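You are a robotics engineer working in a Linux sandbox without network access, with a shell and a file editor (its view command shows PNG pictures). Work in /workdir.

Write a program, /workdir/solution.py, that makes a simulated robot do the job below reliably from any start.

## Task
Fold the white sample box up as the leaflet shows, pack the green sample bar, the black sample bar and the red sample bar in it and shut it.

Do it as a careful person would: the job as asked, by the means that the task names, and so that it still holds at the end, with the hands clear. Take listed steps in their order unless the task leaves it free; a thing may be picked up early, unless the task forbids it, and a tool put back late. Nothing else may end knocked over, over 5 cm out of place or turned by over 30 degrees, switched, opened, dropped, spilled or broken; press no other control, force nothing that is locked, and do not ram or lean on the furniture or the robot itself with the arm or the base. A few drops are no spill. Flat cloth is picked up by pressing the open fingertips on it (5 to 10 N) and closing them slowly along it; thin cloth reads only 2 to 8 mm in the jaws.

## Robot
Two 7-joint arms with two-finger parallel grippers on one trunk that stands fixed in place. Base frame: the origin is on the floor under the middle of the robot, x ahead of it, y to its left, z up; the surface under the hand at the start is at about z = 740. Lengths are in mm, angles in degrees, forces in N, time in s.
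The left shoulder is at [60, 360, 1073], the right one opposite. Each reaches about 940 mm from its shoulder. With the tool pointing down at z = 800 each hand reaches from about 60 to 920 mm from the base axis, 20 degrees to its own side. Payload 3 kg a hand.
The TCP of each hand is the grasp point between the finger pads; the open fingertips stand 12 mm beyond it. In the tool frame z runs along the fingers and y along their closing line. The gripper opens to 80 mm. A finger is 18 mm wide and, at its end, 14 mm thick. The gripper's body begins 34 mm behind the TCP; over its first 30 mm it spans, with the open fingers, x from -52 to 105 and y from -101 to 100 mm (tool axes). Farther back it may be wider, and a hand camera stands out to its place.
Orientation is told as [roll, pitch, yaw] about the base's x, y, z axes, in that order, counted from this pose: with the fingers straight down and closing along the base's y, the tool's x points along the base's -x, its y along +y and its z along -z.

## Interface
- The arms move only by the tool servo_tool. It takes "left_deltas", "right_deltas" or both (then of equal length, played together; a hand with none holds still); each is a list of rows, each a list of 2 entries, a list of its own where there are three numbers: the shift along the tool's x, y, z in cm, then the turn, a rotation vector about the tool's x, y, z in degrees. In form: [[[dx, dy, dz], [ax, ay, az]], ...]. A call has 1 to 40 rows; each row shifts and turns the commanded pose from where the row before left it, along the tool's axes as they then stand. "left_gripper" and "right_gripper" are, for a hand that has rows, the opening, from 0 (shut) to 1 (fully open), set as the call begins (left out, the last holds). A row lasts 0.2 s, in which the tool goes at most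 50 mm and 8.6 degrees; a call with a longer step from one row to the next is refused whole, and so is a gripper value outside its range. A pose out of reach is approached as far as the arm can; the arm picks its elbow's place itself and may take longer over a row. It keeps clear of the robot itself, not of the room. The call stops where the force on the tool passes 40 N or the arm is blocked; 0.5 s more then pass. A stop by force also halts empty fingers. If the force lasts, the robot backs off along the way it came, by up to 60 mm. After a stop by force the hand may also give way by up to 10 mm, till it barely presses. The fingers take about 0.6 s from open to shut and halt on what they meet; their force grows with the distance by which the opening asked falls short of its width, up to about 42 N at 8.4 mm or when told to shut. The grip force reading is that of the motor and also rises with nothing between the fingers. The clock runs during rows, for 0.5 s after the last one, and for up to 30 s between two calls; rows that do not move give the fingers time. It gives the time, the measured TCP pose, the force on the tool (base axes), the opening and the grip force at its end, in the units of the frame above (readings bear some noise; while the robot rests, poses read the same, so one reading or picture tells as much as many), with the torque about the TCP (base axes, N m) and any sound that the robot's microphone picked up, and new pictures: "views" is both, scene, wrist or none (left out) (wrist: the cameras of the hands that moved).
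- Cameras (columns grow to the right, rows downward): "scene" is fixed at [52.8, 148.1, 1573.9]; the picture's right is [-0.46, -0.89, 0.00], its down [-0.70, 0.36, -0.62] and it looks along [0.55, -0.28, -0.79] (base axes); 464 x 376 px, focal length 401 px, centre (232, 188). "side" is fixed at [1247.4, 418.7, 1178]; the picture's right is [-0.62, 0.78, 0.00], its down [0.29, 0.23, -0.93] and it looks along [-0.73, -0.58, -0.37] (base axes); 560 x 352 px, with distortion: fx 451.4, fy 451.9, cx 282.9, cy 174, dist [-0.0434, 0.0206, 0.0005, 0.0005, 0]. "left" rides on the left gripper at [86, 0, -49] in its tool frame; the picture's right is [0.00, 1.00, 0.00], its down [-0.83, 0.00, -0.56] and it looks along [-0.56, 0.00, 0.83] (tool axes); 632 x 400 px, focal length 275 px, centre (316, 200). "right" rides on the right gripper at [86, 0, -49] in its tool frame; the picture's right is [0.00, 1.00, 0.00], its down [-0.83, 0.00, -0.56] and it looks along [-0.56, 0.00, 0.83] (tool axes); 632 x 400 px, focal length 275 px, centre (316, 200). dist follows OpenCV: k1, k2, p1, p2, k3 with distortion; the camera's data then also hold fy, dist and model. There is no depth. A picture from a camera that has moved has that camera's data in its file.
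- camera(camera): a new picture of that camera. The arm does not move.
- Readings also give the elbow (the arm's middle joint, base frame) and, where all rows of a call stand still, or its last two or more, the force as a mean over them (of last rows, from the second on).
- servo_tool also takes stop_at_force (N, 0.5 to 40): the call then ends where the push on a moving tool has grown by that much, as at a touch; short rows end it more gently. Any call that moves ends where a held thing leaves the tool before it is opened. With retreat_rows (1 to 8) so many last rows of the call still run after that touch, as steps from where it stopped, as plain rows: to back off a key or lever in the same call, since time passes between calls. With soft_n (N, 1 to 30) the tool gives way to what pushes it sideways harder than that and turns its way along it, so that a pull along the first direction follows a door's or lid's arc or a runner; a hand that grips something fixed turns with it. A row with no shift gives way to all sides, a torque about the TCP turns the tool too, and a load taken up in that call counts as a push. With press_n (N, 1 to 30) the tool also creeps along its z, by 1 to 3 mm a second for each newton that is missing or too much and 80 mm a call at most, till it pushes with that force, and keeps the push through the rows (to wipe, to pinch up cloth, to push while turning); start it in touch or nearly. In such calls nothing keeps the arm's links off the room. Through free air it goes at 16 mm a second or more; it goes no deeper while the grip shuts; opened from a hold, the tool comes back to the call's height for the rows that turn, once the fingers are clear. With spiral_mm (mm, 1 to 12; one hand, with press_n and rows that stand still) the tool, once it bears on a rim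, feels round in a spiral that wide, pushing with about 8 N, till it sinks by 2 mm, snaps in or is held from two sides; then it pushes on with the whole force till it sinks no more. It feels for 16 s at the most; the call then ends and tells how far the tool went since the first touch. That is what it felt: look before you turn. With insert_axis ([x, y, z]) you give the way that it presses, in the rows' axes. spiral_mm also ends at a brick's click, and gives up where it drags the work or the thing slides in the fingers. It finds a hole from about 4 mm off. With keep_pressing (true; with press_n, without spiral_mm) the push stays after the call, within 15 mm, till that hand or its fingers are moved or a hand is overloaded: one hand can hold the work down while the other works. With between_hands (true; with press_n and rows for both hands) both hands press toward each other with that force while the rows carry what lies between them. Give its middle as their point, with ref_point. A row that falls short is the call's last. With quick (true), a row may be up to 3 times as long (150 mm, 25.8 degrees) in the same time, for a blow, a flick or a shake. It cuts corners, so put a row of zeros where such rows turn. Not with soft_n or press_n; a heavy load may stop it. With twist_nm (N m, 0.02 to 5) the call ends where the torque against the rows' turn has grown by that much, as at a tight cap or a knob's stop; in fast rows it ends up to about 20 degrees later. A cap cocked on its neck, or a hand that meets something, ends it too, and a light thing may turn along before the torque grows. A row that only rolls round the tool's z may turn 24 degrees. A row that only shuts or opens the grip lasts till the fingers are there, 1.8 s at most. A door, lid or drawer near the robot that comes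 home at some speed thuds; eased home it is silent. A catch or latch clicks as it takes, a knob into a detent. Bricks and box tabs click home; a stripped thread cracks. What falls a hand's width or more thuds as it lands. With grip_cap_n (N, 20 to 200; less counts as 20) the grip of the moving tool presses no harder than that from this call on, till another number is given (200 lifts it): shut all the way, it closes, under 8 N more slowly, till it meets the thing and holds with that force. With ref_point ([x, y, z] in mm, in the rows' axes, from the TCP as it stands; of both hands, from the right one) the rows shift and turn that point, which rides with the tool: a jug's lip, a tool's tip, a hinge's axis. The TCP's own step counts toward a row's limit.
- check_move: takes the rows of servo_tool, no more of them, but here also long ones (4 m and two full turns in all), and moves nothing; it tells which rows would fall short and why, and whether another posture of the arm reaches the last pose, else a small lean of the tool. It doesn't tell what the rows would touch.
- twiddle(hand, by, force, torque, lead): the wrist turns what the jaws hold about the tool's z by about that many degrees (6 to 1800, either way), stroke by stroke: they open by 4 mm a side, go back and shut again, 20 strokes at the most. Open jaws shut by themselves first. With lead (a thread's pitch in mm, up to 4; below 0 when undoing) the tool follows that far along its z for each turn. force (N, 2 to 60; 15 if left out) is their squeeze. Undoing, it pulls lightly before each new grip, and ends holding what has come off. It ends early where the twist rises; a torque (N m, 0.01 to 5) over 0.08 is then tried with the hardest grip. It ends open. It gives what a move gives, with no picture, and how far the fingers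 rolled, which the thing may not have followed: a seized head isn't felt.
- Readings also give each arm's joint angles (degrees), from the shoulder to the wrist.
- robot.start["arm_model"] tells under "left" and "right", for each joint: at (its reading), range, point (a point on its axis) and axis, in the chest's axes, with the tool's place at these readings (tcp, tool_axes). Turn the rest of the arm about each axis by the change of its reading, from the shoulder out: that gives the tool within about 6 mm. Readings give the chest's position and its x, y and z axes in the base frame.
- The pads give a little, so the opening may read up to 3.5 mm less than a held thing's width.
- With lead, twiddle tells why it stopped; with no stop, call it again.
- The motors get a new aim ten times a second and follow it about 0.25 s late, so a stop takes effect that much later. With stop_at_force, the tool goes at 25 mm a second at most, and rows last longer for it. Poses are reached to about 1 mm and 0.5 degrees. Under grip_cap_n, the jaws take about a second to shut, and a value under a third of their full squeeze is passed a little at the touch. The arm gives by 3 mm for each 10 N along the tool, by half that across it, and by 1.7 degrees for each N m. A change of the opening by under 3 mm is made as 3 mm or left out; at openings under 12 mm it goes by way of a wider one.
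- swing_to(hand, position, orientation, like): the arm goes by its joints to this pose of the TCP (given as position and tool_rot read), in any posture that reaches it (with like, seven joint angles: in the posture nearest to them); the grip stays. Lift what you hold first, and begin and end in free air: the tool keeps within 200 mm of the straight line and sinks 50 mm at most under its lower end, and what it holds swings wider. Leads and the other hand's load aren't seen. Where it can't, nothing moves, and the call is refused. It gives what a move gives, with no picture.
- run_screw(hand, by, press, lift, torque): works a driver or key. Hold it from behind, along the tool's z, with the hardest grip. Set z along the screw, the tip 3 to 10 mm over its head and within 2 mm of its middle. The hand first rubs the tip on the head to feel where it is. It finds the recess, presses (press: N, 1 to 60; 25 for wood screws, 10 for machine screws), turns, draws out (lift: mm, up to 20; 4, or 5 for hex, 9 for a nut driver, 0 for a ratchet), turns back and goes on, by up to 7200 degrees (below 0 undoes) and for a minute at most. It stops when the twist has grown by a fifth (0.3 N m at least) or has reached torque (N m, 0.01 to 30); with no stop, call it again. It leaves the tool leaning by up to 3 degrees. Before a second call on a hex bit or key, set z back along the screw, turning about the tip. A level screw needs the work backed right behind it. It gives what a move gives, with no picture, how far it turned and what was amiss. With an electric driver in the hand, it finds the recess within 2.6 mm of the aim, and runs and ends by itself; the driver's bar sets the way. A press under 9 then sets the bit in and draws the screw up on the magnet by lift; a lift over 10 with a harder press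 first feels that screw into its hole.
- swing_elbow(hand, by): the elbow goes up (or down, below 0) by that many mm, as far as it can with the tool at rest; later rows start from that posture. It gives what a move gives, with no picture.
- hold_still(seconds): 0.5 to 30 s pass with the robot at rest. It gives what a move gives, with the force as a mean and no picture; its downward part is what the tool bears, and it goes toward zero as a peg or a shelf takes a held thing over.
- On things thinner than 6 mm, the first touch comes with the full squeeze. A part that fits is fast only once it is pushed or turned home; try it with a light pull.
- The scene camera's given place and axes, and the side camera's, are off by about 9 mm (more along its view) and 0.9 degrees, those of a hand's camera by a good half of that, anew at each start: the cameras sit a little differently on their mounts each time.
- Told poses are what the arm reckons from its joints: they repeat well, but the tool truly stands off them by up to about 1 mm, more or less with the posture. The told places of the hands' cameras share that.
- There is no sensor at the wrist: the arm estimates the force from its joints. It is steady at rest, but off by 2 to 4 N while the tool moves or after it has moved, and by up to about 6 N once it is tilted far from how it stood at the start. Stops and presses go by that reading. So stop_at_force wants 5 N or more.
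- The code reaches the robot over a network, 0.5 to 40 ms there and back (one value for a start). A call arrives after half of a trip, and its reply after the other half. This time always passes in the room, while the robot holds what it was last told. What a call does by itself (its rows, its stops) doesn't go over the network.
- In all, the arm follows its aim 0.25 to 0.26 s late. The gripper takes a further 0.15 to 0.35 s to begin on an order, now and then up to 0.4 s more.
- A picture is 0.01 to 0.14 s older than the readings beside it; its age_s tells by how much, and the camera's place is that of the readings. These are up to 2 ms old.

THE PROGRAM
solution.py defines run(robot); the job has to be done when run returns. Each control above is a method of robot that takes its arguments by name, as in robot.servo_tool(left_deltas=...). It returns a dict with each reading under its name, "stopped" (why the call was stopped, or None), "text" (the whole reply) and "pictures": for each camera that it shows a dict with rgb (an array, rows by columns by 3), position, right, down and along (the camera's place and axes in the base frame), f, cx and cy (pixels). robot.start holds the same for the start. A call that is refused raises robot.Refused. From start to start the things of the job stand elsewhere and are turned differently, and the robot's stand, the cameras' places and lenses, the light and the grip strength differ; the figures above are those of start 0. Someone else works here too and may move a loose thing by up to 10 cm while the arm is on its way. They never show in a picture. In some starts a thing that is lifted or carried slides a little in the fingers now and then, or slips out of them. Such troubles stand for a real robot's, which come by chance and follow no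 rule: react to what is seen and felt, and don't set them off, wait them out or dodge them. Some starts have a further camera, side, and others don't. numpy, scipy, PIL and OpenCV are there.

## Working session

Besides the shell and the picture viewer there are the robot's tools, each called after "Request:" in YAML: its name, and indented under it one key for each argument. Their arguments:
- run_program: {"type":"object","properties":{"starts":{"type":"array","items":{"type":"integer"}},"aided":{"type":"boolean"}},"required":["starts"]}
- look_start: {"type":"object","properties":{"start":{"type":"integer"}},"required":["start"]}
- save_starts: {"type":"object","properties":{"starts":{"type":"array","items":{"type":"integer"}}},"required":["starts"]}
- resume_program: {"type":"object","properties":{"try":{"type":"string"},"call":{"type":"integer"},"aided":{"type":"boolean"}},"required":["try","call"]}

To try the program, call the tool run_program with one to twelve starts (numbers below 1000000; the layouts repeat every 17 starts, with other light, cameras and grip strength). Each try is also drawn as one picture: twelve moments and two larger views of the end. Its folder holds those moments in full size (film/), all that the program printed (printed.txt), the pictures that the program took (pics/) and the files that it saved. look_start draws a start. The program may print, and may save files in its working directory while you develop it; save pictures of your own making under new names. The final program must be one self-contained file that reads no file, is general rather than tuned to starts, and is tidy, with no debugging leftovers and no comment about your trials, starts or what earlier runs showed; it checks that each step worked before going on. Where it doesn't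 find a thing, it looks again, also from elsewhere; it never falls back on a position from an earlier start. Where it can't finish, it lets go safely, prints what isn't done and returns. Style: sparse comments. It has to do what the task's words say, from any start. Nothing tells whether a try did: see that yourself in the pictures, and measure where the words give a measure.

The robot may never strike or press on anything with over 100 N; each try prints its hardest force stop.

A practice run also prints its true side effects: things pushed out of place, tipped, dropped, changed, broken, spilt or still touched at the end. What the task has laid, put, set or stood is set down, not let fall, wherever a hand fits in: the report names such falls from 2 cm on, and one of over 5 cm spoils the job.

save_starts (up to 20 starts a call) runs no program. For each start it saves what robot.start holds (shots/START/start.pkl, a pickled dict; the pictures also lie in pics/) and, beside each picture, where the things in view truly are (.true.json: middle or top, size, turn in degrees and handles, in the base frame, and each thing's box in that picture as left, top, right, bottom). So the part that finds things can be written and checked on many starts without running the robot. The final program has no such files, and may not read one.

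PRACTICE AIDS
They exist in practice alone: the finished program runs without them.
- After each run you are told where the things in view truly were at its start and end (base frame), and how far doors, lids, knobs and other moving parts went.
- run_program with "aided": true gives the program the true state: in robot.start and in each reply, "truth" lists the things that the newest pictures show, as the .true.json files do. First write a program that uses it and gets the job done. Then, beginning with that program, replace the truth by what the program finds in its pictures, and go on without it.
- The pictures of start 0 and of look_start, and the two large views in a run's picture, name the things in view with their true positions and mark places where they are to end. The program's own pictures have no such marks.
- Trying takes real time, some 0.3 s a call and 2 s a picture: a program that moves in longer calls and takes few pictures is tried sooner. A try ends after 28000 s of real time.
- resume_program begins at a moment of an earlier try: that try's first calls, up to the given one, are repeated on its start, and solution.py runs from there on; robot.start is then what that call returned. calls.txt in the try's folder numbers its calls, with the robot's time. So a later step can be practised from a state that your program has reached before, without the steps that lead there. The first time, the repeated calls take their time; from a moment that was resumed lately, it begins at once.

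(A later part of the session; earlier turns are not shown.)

```bash
cd /workdir && wc -l src/*.py && cat mk.py
```

```text
   240 src/a_base.py
   525 src/b_eyes.py
   724 src/c_job.py
   326 src/old_b_eyes.py
    12 src/x_flap.py
     4 src/x_reach.py
     9 src/x_rock.py
    29 src/x_stiff.py
    11 src/x_top.py
   126 src/z_dev.py
    11 src/z_survey.py
  2017 total
"python mk.py [truth=box,bar] [resume=RUN:CALL] [stop=a,b] [verbose=a:1,b:2] [watch=bw,lid] | final"
import sys
o=dict(a.split('=') for a in sys.argv[1:] if '=' in a); L=lambda k:[x for x in o.get(k,'').split(',') if x]
src=''.join(open(f'/workdir/src/{f}.py').read() for f in ('a_base','b_eyes','c_job'))
if 'final' not in sys.argv:
    r=o.get('resume'); r=r and (r.split(':')[0],int(r.split(':')[1]))
    src+=open('/workdir/src/z_dev.py').read()+f"\nTRUTH={L('truth')}; RESUME={r}; STOP={L('stop')}; VERBOSE={ {x.split(':')[0]:int(x.split(':')[1]) for x in L('verbose')} }\nWATCH=[p for p in HINGES if SHORT[p] in {L('watch')}]\n"
src+=open(o['exp']).read() if 'exp' in o else ''
compile(src,'solution.py','exec'); open('/workdir/solution.py','w').write(src)
```

```bash
cd /workdir && cat src/a_base.py
```

```text
"""Folds the white sample box, packs the three sample bars in it and shuts it.

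Hands are +1 (left) and -1 (right). The box frame stands on the table under the middle of the
base, with u toward the front wall, v to the left and z up. Lengths are in mm, angles in degrees.
"""
import re

import cv2
import numpy as np
from scipy.optimize import least_squares
from scipy.spatial.transform import Rotation

HANDS = {1: 'left', -1: 'right'}
TABLE = 740.0
REACH = 780
DOWN = np.diag([-1.0, 1.0, -1.0])
UP = np.array([0.0, 0.0, 1.0])
TIP = (0, 0, 12)
HAND = np.array([(x, y, z) for x in (-22, 22) for y in np.linspace(-102, 102, 7) for z in (-34, -110)]
                + [(x, y, z) for x in (-52, 70, 112) for y in (-20, 20) for z in (-45, -88)])  # body and camera

CARD = 3.0
BASE_U, BASE_V, WALL = 76.5, 96.5, 43.5
LID, LID_V, WING, FLAP = 142.5, 92.0, 35.5, 36.0
BAR = np.array([85.0, 40.0, 18.0])
LOCKED = {'front': 89.5, 'top': 81, 'inner': 98, ('side', 1): 89, ('side', -1): 89, ('ear', 1, 1): 90, ('ear', -1, 1): 90}
SLOTS = {'green': 41, 'black': -41, 'red': 0}


class Blocked(Exception):
    """A move did not go as planned; the step is tried again after a new look."""


class Stuck(Exception):
    """The job cannot be finished."""


def vec(*values):
    return np.array(values, float)


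def cs(angle):
    return np.cos(np.radians(angle)), np.sin(np.radians(angle))


def rx(angle):
    c, s = cs(angle)
    return np.array([[1, 0, 0], [0, c, -s], [0, s, c]])


def ry(angle):
    c, s = cs(angle)
    return np.array([[c, 0, s], [0, 1, 0], [-s, 0, c]])


def rz(angle):
    c, s = cs(angle)
    return np.array([[c, -s, 0], [s, c, 0], [0, 0, 1]])


def about(rotvec):
    return Rotation.from_rotvec(rotvec, degrees=True).as_matrix()


def rotvec_of(matrix):
    return Rotation.from_matrix(matrix).as_rotvec(degrees=True)


def bearing(d):
    return np.degrees(np.arctan2(d[1], d[0]))


def wrap(angle, period=360):
    return (angle + period / 2) % period - period / 2


def sideways(h, lean=0):
    """Fingers closing along u, the camera on the hand's own side, leaning out to that side."""
    return rx(-h * lean) @ rz(-90 * h)


def shoulder(h):
    return vec(60, 360 * h)


class Frame:
    def __init__(self, x=0.0, y=0.0, yaw=0.0, z=0.0):
        self.xy, self.yaw, self.z = vec(x, y), yaw, z
        self.origin, self.axes = vec(x, y, TABLE + z), rz(yaw)

    def world(self, points):
        return self.origin + np.asarray(points, float) @ self.axes.T

    def local(self, points):
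        return (np.asarray(points, float) - self.origin) @ self.axes

    def pose(self, point, turn=np.eye(3), at=TIP):
        """The TCP pose that puts the tool's point `at` on `point`, turned from straight down."""
        axes = self.axes @ turn @ DOWN
        return self.world(point) - axes @ vec(*at), axes

    def toward(self, other, t):
        return Frame(*(self.xy + (other.xy - self.xy) * t), self.yaw + wrap(other.yaw - self.yaw) * t)


ROOM = Frame()


def shifted(pose, by):
    return pose[0] + by, pose[1]


class Arms:
    """Turns poses into servo rows and keeps track of where each hand has been sent."""

    def __init__(self, robot):
        self.robot = robot
        self.reading = robot.start
        self.clicks = 0
        self.sync()

    def take(self, reply):
        self.reading = reply
        self.clicks += sum(line.count('click') for line in reply['text'].splitlines() if 'heard' in line)

    def read(self, h, what):
        return np.array(self.reading[f'{HANDS[h]}_{what}'], float)

    def pose(self, h):
        turn = Rotation.from_euler('xyz', self.read(h, 'tool_rot'), degrees=True)
        return self.read(h, 'position'), turn.as_matrix() @ DOWN

    def tip(self, h):
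        position, axes = self.pose(h)
        return position + axes @ TIP

    def sync(self):
        self.aim = {h: self.pose(h) for h in HANDS}

    @staticmethod
    def yaw_and_lean(h, axes):
        """Splits an orientation into a yaw within the wrist's range and the lean left over."""
        _, _, z, w = Rotation.from_matrix(axes @ DOWN).as_quat()
        yaw = wrap(2 * bearing((w, z)) + 65 * h) - 65 * h
        return yaw, rotvec_of(axes @ DOWN @ rz(-yaw))

    def between(self, h, a, b, t):
        (yaw_a, lean_a), (yaw_b, lean_b) = self.yaw_and_lean(h, a[1]), self.yaw_and_lean(h, b[1])
        turn = about(lean_a + (lean_b - lean_a) * t) @ rz(yaw_a + (yaw_b - yaw_a) * t)
        return a[0] + (b[0] - a[0]) * t, turn @ DOWN

    def rows_needed(self, h, a, b, step):
        (yaw_a, lean_a), (yaw_b, lean_b) = self.yaw_and_lean(h, a[1]), self.yaw_and_lean(h, b[1])
        turn = abs(yaw_b - yaw_a) + np.linalg.norm(lean_b - lean_a)
        return int(np.ceil(max(np.linalg.norm(b[0] - a[0]) / step, turn / 8, 0.5)))

    def move(self, ways, step=40, grip=None, rest=0, guard=None, feel=None, carry=False):
        """Takes each hand through its poses, in step with the other.

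        A push of more than `guard` newtons raises Blocked; one of `feel` ends the move and
        returns True. Card that slips out of loose fingers matters only with `carry`.
        """
        aims = dict(self.aim)
        paths = {h: [aims[h]] for h in ways}
        for i in range(max(map(len, ways.values()))):
            legs = {h: (paths[h][-1], way[min(i, len(way) - 1)]) for h, way in ways.items()}
            n = max(self.rows_needed(h, *leg, step) for h, leg in legs.items())
            for h, leg in legs.items():
                paths[h] += [self.between(h, *leg, (k + 1) / n) for k in range(n)]
        for path in paths.values():
            path += path[-1:] * rest
        for i in range(0, len(path) - 1, 40):
            stop = self.servo({h: p[i:i + 41] for h, p in paths.items()}, grip, guard or feel)
            slipped = re.search(r'row (\d+).*left the tool', stop)
            if slipped and not carry:
                rest_of = {h: paths[h][i + int(slipped[1]):] if h in paths else [aims[h]] for h in HANDS}
                return self.move(rest_of, step, guard=guard, feel=feel)
            if stop and feel and not slipped:
                return True
            if stop:
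                raise Blocked(stop)
        return False

    def servo(self, paths, grip, limit):
        order = {'stop_at_force': limit} if limit else {}
        for h, path in paths.items():
            order[f'{HANDS[h]}_deltas'] = [[((q - p) @ a / 10).tolist(), rotvec_of(a.T @ b).tolist()]
                                           for (p, a), (q, b) in zip(path, path[1:])]
            if grip is not None:
                order[f'{HANDS[h]}_gripper'] = grip / 80
        self.take(self.robot.servo_tool(**order))
        self.aim.update({h: path[-1] for h, path in paths.items()})
        if self.reading['stopped']:
            self.sync()
        elif 'out of reach' in self.reading['text']:
            self.sync()
            raise Blocked('out of reach')
        return self.reading['stopped'] or ''

    def go(self, h, *poses, **how):
        return self.move({h: poses}, **how)

    def grip(self, h, width, rest=4):
        self.go(h, self.aim[h], grip=width, rest=rest)
        return float(self.read(h, 'grip_width'))

    def wait(self, seconds):
        self.take(self.robot.hold_still(seconds=seconds))

    def lean(self, directions, force, first, limit):
        """Slowly advances each hand till it pushes with `force`. Returns how far they went, or None."""
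        start = {h: (self.aim[h], self.read(h, 'ft_force')) for h in directions}
        gone = dict.fromkeys(directions, float(first))
        while max(gone.values()) <= limit:
            self.move({h: [shifted(start[h][0], d * gone[h])] for h, d in directions.items()}, step=1.7, rest=2)
            push = {h: (start[h][1] - self.read(h, 'ft_force')) @ d for h, d in directions.items()}
            weak = [h for h in directions if push[h] < force - 2.5]
            if not weak:
                return max(gone.values())
            for h in weak:
                gone[h] += 2.5 if push[h] < 4 else np.clip((force - push[h]) / 3, 1, 4)
        return None

    def raised(self, h, height):
        position, axes = self.aim[h]
        return shifted((position, axes), UP * max(0, TABLE + height - (position + axes @ TIP)[2]))

    def straighten(self, h, pose):
        """Swings an arm to the pose with its elbow up, if it has fallen short or its elbow has wandered."""
        position, axes = pose
        heading = bearing((position - axes[:, 2] * 207)[:2] - shoulder(h))
        like = vec(-h * heading, 25, 0, 115, 0, 45, h * (self.yaw_and_lean(h, axes)[0] - heading))
        if (np.abs(self.read(h, 'joint angles') - like)[[0, 2, 4]].max() > 15
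                or np.linalg.norm(self.read(h, 'position') - position) > 15):
            orientation = Rotation.from_matrix(axes @ DOWN).as_euler('xyz', degrees=True)
            try:
                self.take(self.robot.swing_to(hand=HANDS[h], position=position.tolist(),
                                              orientation=orientation.tolist(), like=like.tolist()))
            except self.robot.Refused:
                self.take(self.robot.swing_elbow(hand=HANDS[h], by=250))
```

```bash
cd /workdir && sed -n 1,380p src/c_job.py
```

```text
def on_lid(back, lid, r, depth=0.0):
    """(u, z) of the point r along the lid and `depth` inside it, at these two hinge angles."""
    (c0, s0), (c1, s1) = cs(back), cs(back + lid)
    return -BASE_U - WALL * c0 - r * c1 + depth * s1, CARD / 2 + WALL * s0 + r * s1 + depth * c1


def ramp(*keys, n=6):
    """Rows of values running evenly from each key to the next."""
    keys = np.array(keys, float)
    return [a + (b - a) * (k + 1) / n for a, b in zip(keys, keys[1:]) for k in range(n)]


def corner_drop(turn):
    """How far the lowest corner of the shut fingertips lies under their middle."""
    return np.abs(turn[2, :2]) @ (8, 13)


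def gap_to(points, frame, half):
    """Distance of points on the table from a rectangle; below 0 inside it."""
    d = np.abs((points - frame.xy) @ frame.axes[:2, :2]) - half
    return np.linalg.norm(np.maximum(d, 0), axis=-1) + np.minimum(d.max(-1), 0)


def outline(frame, half):
    ring = [(a, b) for a in np.linspace(-1, 1, 7) for b in np.linspace(-1, 1, 7) if 1 in (abs(a), abs(b))]
    return frame.xy + (np.array(ring) * half) @ frame.axes[:2, :2].T


class Job:
    def __init__(self, robot):
        self.arms = Arms(robot)
        self.eyes = Eyes(robot)
        self.box = None
        self.seen = dict.fromkeys(HINGES, 0.0)
        self.angle = dict(self.seen)
        self.mishaps = []
        self.bars = {}
        self.crowded = set()
        self.leaflets = []
        self.left_edge = self.near_edge = None
        self.pictures = []
        self.locked = False
        self.doing, self.attempt, self.refusals = 'finding the box', 0, 0

    # Looking

    def view(self, frame, u, v, z, yaw=90):
        """Pictures from both hands, held side by side over the frame."""
        arms = self.arms
        poses = {h: frame.pose((u, v * h, z), rz(-yaw * h)) for h in HANDS}
        try:
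            arms.move({h: [arms.raised(h, 110), poses[h]] for h in HANDS}, rest=1)
        except Blocked:
            self.let_go()
        for h in HANDS:
            arms.straighten(h, poses[h])
        arms.sync()
        return [self.eyes.picture(h) for h in HANDS]

    def overview(self, x=520):
        return self.view(Frame(x, -90), 0, 205, 380)

    def survey(self):
        self.arms.move({h: [self.arms.raised(h, 380)] for h in HANDS}, grip=0)
        for x in (520, 580, 460):
            pictures = self.overview(x)
            self.box = self.eyes.find_box(pictures, self.angle, grid(range(380, 780, 20), range(-400, 200, 20)), range(-90, 91, 8))
            over = Frame(520, self.box.xy[1])
            pictures += self.view(over, 120, 150, 330, 180) + self.view(over, -120, 150, 330, 0)
            self.box = self.eyes.calibrate(pictures, self.box)
            self.left_edge, self.near_edge = self.eyes.table_edges(pictures)
            if self.box is not None and self.left_edge is not None:
                self.scan_bars()
                return
        raise Stuck('the flat box was not found')

    def look(self, doubt=False):
        """Finds the box and reads its hinge angles. Doubt or a surprise gets a second view."""
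        fixed = LOCKED if self.locked else ('top', 'inner') if self.arms.clicks >= 2 else ()
        loose = [part for part in HINGES if part not in fixed]
        packed = [bar for bar in self.bars.values() if self.in_box(bar)]
        likely = [self.angle, self.seen] + [{**self.seen, **change} for change in self.mishaps]
        self.pictures, self.mishaps = [], []
        for attempt in range(4):
            u, z = ((-50, 280), (50, 380))[attempt % 2]
            new = self.view(Frame(*self.box.xy), u, 135, z) if attempt < 2 else self.overview(440 + 40 * attempt)
            self.pictures = self.pictures[-2:] + new
            if attempt == 0 and (doubt or self.angle['lid'] > 50):
                continue
            found = self.eyes.read_box(self.pictures, self.box, likely, loose, packed)
            if found and (attempt or differ(found[1], self.angle) < 20):
                self.box, self.seen = found
                self.angle = dict(self.seen)
                return
        raise Stuck('the box is lost from sight')

    def note_bar(self, pictures, name, places=None):
        """Finds a bar at one of the places, or else round where it was last seen; forgets it if it isn't there."""
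        known = self.bars.pop(name, None)
        if places is None:
            places = known.xy + grid(around(0, 120, 5), around(0, 120, 5))
        bar = self.eyes.find_bar(pictures, name, places, known)
        if bar is not None:
            self.bars[name] = bar
        return bar

    def scan_bars(self, x=660):
        pictures = self.view(Frame(x, self.left_edge - 230), 0, 150, 380, 0)
        for name in SLOTS:
            if name not in self.bars or any(picture.shows(self.bars[name]) for picture in pictures):
                self.note_bar(pictures + self.pictures, name, grid(range(350, 1050, 6), range(-560, self.left_edge, 6)))
        return pictures

    # Steps

    def work(self):
        self.survey()
        self.look()
        for s in HANDS:
            self.step('folding up a side', lambda: self.angle['side', s] > 62, lambda: self.fold_side(s), self.first_place)
        for f in (-1, 1):
            for s in HANDS:
                self.step('turning in an ear', lambda: self.angle['ear', s, f] > 62, lambda: self.fold_ear(s, f),
                          self.first_place)
        self.step('rolling over the front wall', self.is_locked, self.fold_front, self.front_place)
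        self.locked = True
        self.angle.update(LOCKED)
        for s in HANDS:
            self.step('creasing a back ear', lambda: self.angle['ear', s, -1] > 85, lambda: self.tuck_ear(s), self.lid_place)
        self.step('folding up the flap', lambda: self.angle['flap'] > 85, self.fold_flap, self.lid_place)
        for s in HANDS:
            self.step('folding up a wing', lambda: self.angle['wing', s] > 38, lambda: self.fold_wing(s), self.lid_place)
        self.step('raising the back wall', lambda: self.angle['back'] > 28, self.raise_back, self.last_place)
        self.leaflets = self.eyes.find_leaflets(self.scan_bars())
        self.look()
        for name in SLOTS:
            self.step(f'packing the {name} bar', lambda: self.packed(name), lambda: self.pack(name), self.last_place, 10)
        self.step('shutting the lid', self.is_shut, self.shut, self.last_place)

    def step(self, name, done, act, place, tries=6):
        """Repeats an action, with the box at its place, till a look shows that it has worked."""
        self.doing, self.attempt, self.refusals, moves = name, 0, 0, 0
        while not done():
            if self.attempt == tries or moves == 8:
                raise Stuck('it did not work after several tries')
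            try:
                if self.astray(place()):
                    moves += 1
                    (self.shift if self.locked else self.drag)(place())
                else:
                    self.attempt += 1
                    act()
            except (Blocked, self.arms.robot.Refused) as why:
                print(f'{name}: {why}')
                self.refusals += 'out of reach' in str(why)
                self.let_go()
                self.look(doubt=True)
            else:
                self.look()

    def let_go(self):
        arms, clear = self.arms, 200 if self.locked else 105
        for h in HANDS:
            try:
                width = float(arms.read(h, 'grip_width'))
                if width > 1:
                    arms.grip(h, 80 if width > 8 and not self.locked else min(width + 10, 80))
                if arms.tip(h)[2] < TABLE + clear:
                    back = shifted(arms.aim[h], -50 * arms.aim[h][1][:, 2])
                    arms.go(h, shifted(arms.aim[h], 8 * UP), back, step=10)
                    arms.go(h, arms.raised(h, clear), step=25)
            except (Blocked, arms.robot.Refused):
                arms.sync()

    # Where the box is worked on: at the table's left edge, far from the leaflet and short of the bars

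    def place(self, x, room):
        nearest = min((outline(bar, BAR[:2] / 2)[:, 0].min() for bar in self.bars.values()
                       if gap_to(bar.xy, self.box, (BASE_U, BASE_V)) > 0), default=np.inf)
        return Frame(np.clip(nearest - room, x - 40, x), self.left_edge - 92)

    def first_place(self):
        return self.place(500, 210)

    def front_place(self):
        return self.first_place() if self.angle['front'] < 12 else self.box

    def lid_place(self):
        # The flap's edge must lie well on the table or well beyond it, for a finger to catch it.
        length = BASE_U + WALL + LID + FLAP
        on, off = self.near_edge + length + 36, self.near_edge + length - 18
        return self.place(max(on, 575) if on < 600 else min(off, 575), 115)

    def last_place(self):
        return Frame(545, self.left_edge - 92) if self.angle['lid'] < 50 else self.box

    def astray(self, place):
        return np.linalg.norm(self.box.xy - place.xy) > 11 or abs(self.box.yaw - place.yaw) > 3.5

    def slide_box(self, place, poses):
        """Moves the hands that hold the box as one with it; `poses` gives them for a box frame."""
        n = int(max(np.linalg.norm(place.xy - self.box.xy) / 12, abs(wrap(place.yaw - self.box.yaw)) / 2.5)) + 1
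        rows = [poses(self.box.toward(place, (k + 1) / n)) for k in range(n)]
        self.arms.move({h: [row[h] for row in rows] for h in rows[0]}, rest=2)
        self.box = place

    def drag(self, place):
        """Slides the blank under two fingertips, one behind the other."""
        def strain(spots):
            cost = 0
            for box in (self.box, place):
                at = {h: box.world((*spots[h], 0))[:2] for h in HANDS}
                far = np.array([np.linalg.norm(at[h] - shoulder(h)) for h in HANDS])
                cost += (3 * np.maximum(far - 760, 0) + 0.3 * np.maximum(470 - far, 0)).sum()
                cost += 3 * max(at[-1][1] - at[1][1], 0) + sum(max(self.near_edge + 30 - x, 0) * 3 for x, _ in at.values())
            return cost

        def poses(box, z):
            return {h: box.pose((*spots[h], z), sideways(h, 10)) for h in HANDS}

        arms = self.arms
        options = [{f: (u, 12 * f + 8), -f: (u - 225, 8 - 12 * f)} for f in HANDS for u in (30, 110)]
        spots = sorted(options, key=strain)[self.refusals % len(options)]
        arms.move({h: [pose] for h, pose in poses(self.box, 70).items()}, grip=0)
        arms.move({h: [pose] for h, pose in poses(self.box, 9).items()}, guard=12)
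        if arms.lean(dict.fromkeys(HANDS, -UP), 10, 7, 16) is None:
            raise Blocked('no card under the fingers')
        held = {h: (self.box.local(p), self.box.axes.T @ axes) for h, (p, axes) in arms.aim.items()}
        self.slide_box(place, lambda box: {h: (box.world(p), box.axes @ axes) for h, (p, axes) in held.items()})

    def pinch_front(self, h, v=0, lean=0):
        def pose(box, z=18):
            return box.pose((BASE_U - 3.2, v, z), sideways(h, lean))

        self.arms.go(h, pose(self.box, 100), pose(self.box, 58), grip=34, step=30)
        self.arms.go(h, pose(self.box), guard=12)
        if not 7 < self.arms.grip(h, 5, 5) < 16:
            raise Blocked('the front wall is not between the fingers')
        return pose

    def unpinch(self, h, pose):
        self.arms.grip(h, 34, 3)
        self.arms.go(h, pose(self.box, 110), grip=34, step=25)

    def shift(self, place):
        h = 1 if self.box.xy[1] > 0 else -1
        pose = self.pinch_front(h)
        self.slide_box(place, lambda box: {h: pose(box)})
        self.unpinch(h, pose)

    # Folding

    def hold_down(self, h, u, v, turn, force, other):
        """Pins the card with shut fingers while the other hand waits at the pose `other`."""
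        arms = self.arms
        z = CARD + corner_drop(turn)
        arms.move({h: [self.box.pose((u, v + 25 * h, 105), turn)], -h: [other]}, grip=0)
        arms.go(h, self.box.pose((u, v, 60), turn), self.box.pose((u, v, z + 5), turn), guard=14)
        if arms.lean({h: -UP}, force + 2 * min(self.attempt - 1, 2), 7, 26) is None:
            raise Blocked('no card under the fingers')

    def lift_edge(self, h, hinge, heading, length, turn, angle, holder):
        """Catches a panel's free edge with the outside of the shut fingers.

        Returns a function that gives the hand's pose for the panel's angle.
        """
        arms, out = self.arms, rz(heading)[:, 0]

        def pose(a, r, lift=0):
            c, s = cs(a)
            return self.box.pose(vec(*hinge, CARD / 2) + out * (r * c + 14) + UP * (r * s - 2 * max(c, 0) + lift), turn)

        def beside(lift):
            c, s = cs(angle)
            return shifted(pose(angle, length - 10, lift - min((length - 10) * s, 5)), self.box.axes @ out * (10 * c + 6))

        self.hold_down(-h, *holder, beside(95))
        arms.go(h, beside(45))
        arms.go(h, beside(5), guard=12)
        free = arms.read(h, 'ft_force')[2]
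        arms.go(h, beside(-0.7), step=0.8, rest=1)
        # A finger that slides on the table judders, so it is set just clear of where it has felt it.
        floor, lift = arms.tip(h)[2], np.interp(arms.read(h, 'ft_force')[2] - free, (0, 1, 8), (0.3, 1.2, 3))
        # An arm that pulls toward its body rises a little, so that push is aimed downward.
        inward = -self.box.axes @ out - 0.17 * max(out[0], 0) * UP
        arms.go(h, beside(lift + 2), beside(lift - 0.7), shifted(beside(lift - 0.7), 4 * inward), step=1.4, rest=1)
        high = arms.tip(h)[2] - floor - 0.3
        if high > 0.4:
            arms.go(h, shifted(arms.aim[h], -high * UP), step=0.8, rest=1)
        gone = arms.lean({h: inward}, 12 + 2 * min(self.attempt, 2), 3, 24 if angle < 15 else 12)
        if gone is None and angle < 15:
            raise Blocked('the edge was missed')
        first = length + 2 - gone if angle < 15 else length - 10
        return lambda a: pose(a, np.interp(a, (50, 85), (first, length - 10)))

    def start_angle(self, part):
        return self.angle[part] if self.angle[part] > 6 else 0

    def fold_over(self, h, part, hinge, length, holder, top, hold):
        angle = self.start_angle(part)
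        pose = self.lift_edge(h, hinge, 90 * h, length, np.eye(3), angle, holder)
        self.arms.go(h, *[pose(a) for a in np.linspace(angle, top, int((top - angle) / 5) + 2)[1:]], rest=2)
        if hold:
            self.arms.wait(hold)
        away = shifted(pose(0.45 * top), self.box.axes @ vec(0, 22 * h, 8))
        self.arms.go(h, *[pose(a) for a in np.linspace(top, 0.55 * top, 6)], away, shifted(away, 70 * UP))
        self.angle[part] = 0.56 * top

    def fold_side(self, s):
        # Card springs back to under 0.6 of its deepest fold, so creases are overbent and held.
        self.fold_over(s, ('side', s), (35, s * (BASE_V - 0.5)), WALL, (-35, -s * 41, sideways(-s, 12), 22), 136, 5)

    def lid_holder(self, h, u, v, yaw, roll, lean):
        return u, -h * v, rz(-h * yaw) @ ry(-roll) @ sideways(h, lean), 22

    def fold_wing(self, s):
        # The wings are left springy: their rubbing on the sides is what keeps the lid shut.
        self.fold_over(s, ('wing', s), (-205, s * LID_V), WING, self.lid_holder(-s, -167, -43, 38, -12, 19),
                       92 + 6 * self.attempt, 0)

    def fold_flap(self):
        arms, angle, top, h = self.arms, self.start_angle('flap'), 172, 1 if self.box.xy[1] < 25 else -1
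        hinge, out, r = vec(-BASE_U - WALL - LID, 15 * h, CARD / 2), vec(-1, 0, 0), FLAP - 10

        def spun(t):
            c, s = cs(t)
            return self.box.pose(hinge + out * (2 + 14 * c + 8 * s) + UP * (r - 4), ry(-t / 9) @ rz(h * (t - 90)))

        def over(a):
            c, s = cs(a)
            return self.box.pose(hinge + (r - 2) * (out * c + UP * s) + 9 * (out * s - UP * c), ry(-10), (0, 0, 3))

        pose = self.lift_edge(h, hinge[:2], 180, FLAP, rz(-90 * h), angle, self.lid_holder(-h, -170, -42, 47, 13, 21))
        arms.go(h, *[pose(a) for a in np.linspace(angle, 85, 18)[1:]], *[spun(t) for t in range(0, 91, 15)],
                *[over(a) for a in np.linspace(95, top, 16)], rest=2)
        arms.wait(5)
        arms.go(h, *[over(a) for a in np.linspace(top, 90, 7)], shifted(over(90), 80 * UP))
        self.angle['flap'] = 0.58 * top

    def fold_ear(self, s, f):
        """Turns an ear in with the fingers loosely astride it; f is 1 at the front, -1 at the back."""
        arms, side, start = self.arms, self.angle['side', s], self.start_angle(('ear', s, f))

        def pose(a, z=27, wall=86):
            lean, (c, n), d = rx(-s * (90 - wall)), cs(a), 39 + 2 * f
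            point = vec(f * 74, s * BASE_V, CARD / 2) + lean @ vec(f * c * d, -s * n * d, z)
            return self.box.pose(point, lean @ rz(-s * f * a - (0 if f > 0 else 180 * s)))

        holder = (-200, -s * 20, sideways(-s, 8)) if f > 0 else (150, -s * 20, rz(s * 20) @ sideways(-s, 12))
        self.hold_down(-s, *holder, 12, pose(start, 110))
        arms.go(s, pose(start, 55, side), grip=26, rest=2)
        arms.go(s, pose(start, 27, side), guard=12)
        arms.go(s, pose(start), grip=6, rest=4)
        self.angle['ear', s, f] = 80
        arms.go(s, *[pose(a) for a in np.arange(start + 5, 146, 5)], guard=15)
        arms.wait(5)
        arms.go(s, *[pose(a) for a in range(138, 80, -7)], pose(85, 90), grip=14)

    def tuck_ear(self, s):
        """Overbends a back ear till it rests square and no longer stands in the back wall's way."""
        def pose(a, z=40, back=0):
            c, n = cs(a)
            return self.box.pose((-74 - 34 * c - 1.5 * n - back, s * (BASE_V - 34 * n + 1.5 * c - 9), z),
                                 sideways(s, 13), (0, 14 * s, -4))

        arms, start, top = self.arms, min(self.angle['ear', s, -1], 80), 155 + 3 * self.attempt
        arms.go(s, self.box.pose((-140, 130 * s, 150), sideways(s, 13)), grip=0)
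        held = self.pinch_front(-s, -55 * s, 20)
        arms.go(s, pose(start, 105, 8), pose(start, 70, 8), step=25)
        arms.go(s, pose(start, 40, 8), guard=12)
        arms.go(s, *[pose(a) for a in np.linspace(start, top, 14)], rest=2)
        arms.wait(4)
        arms.go(s, *[pose(a) for a in np.linspace(top, 85, 7)], pose(85, 40, 4), pose(85, 115, 4))
        self.unpinch(-s, held)
        self.angle['ear', s, -1] = 91

    def at_front(self, u, z, tilt=0, y=0, lean=0):
        """Left hand astride the front wall; y picks the point across the fingertips."""
```

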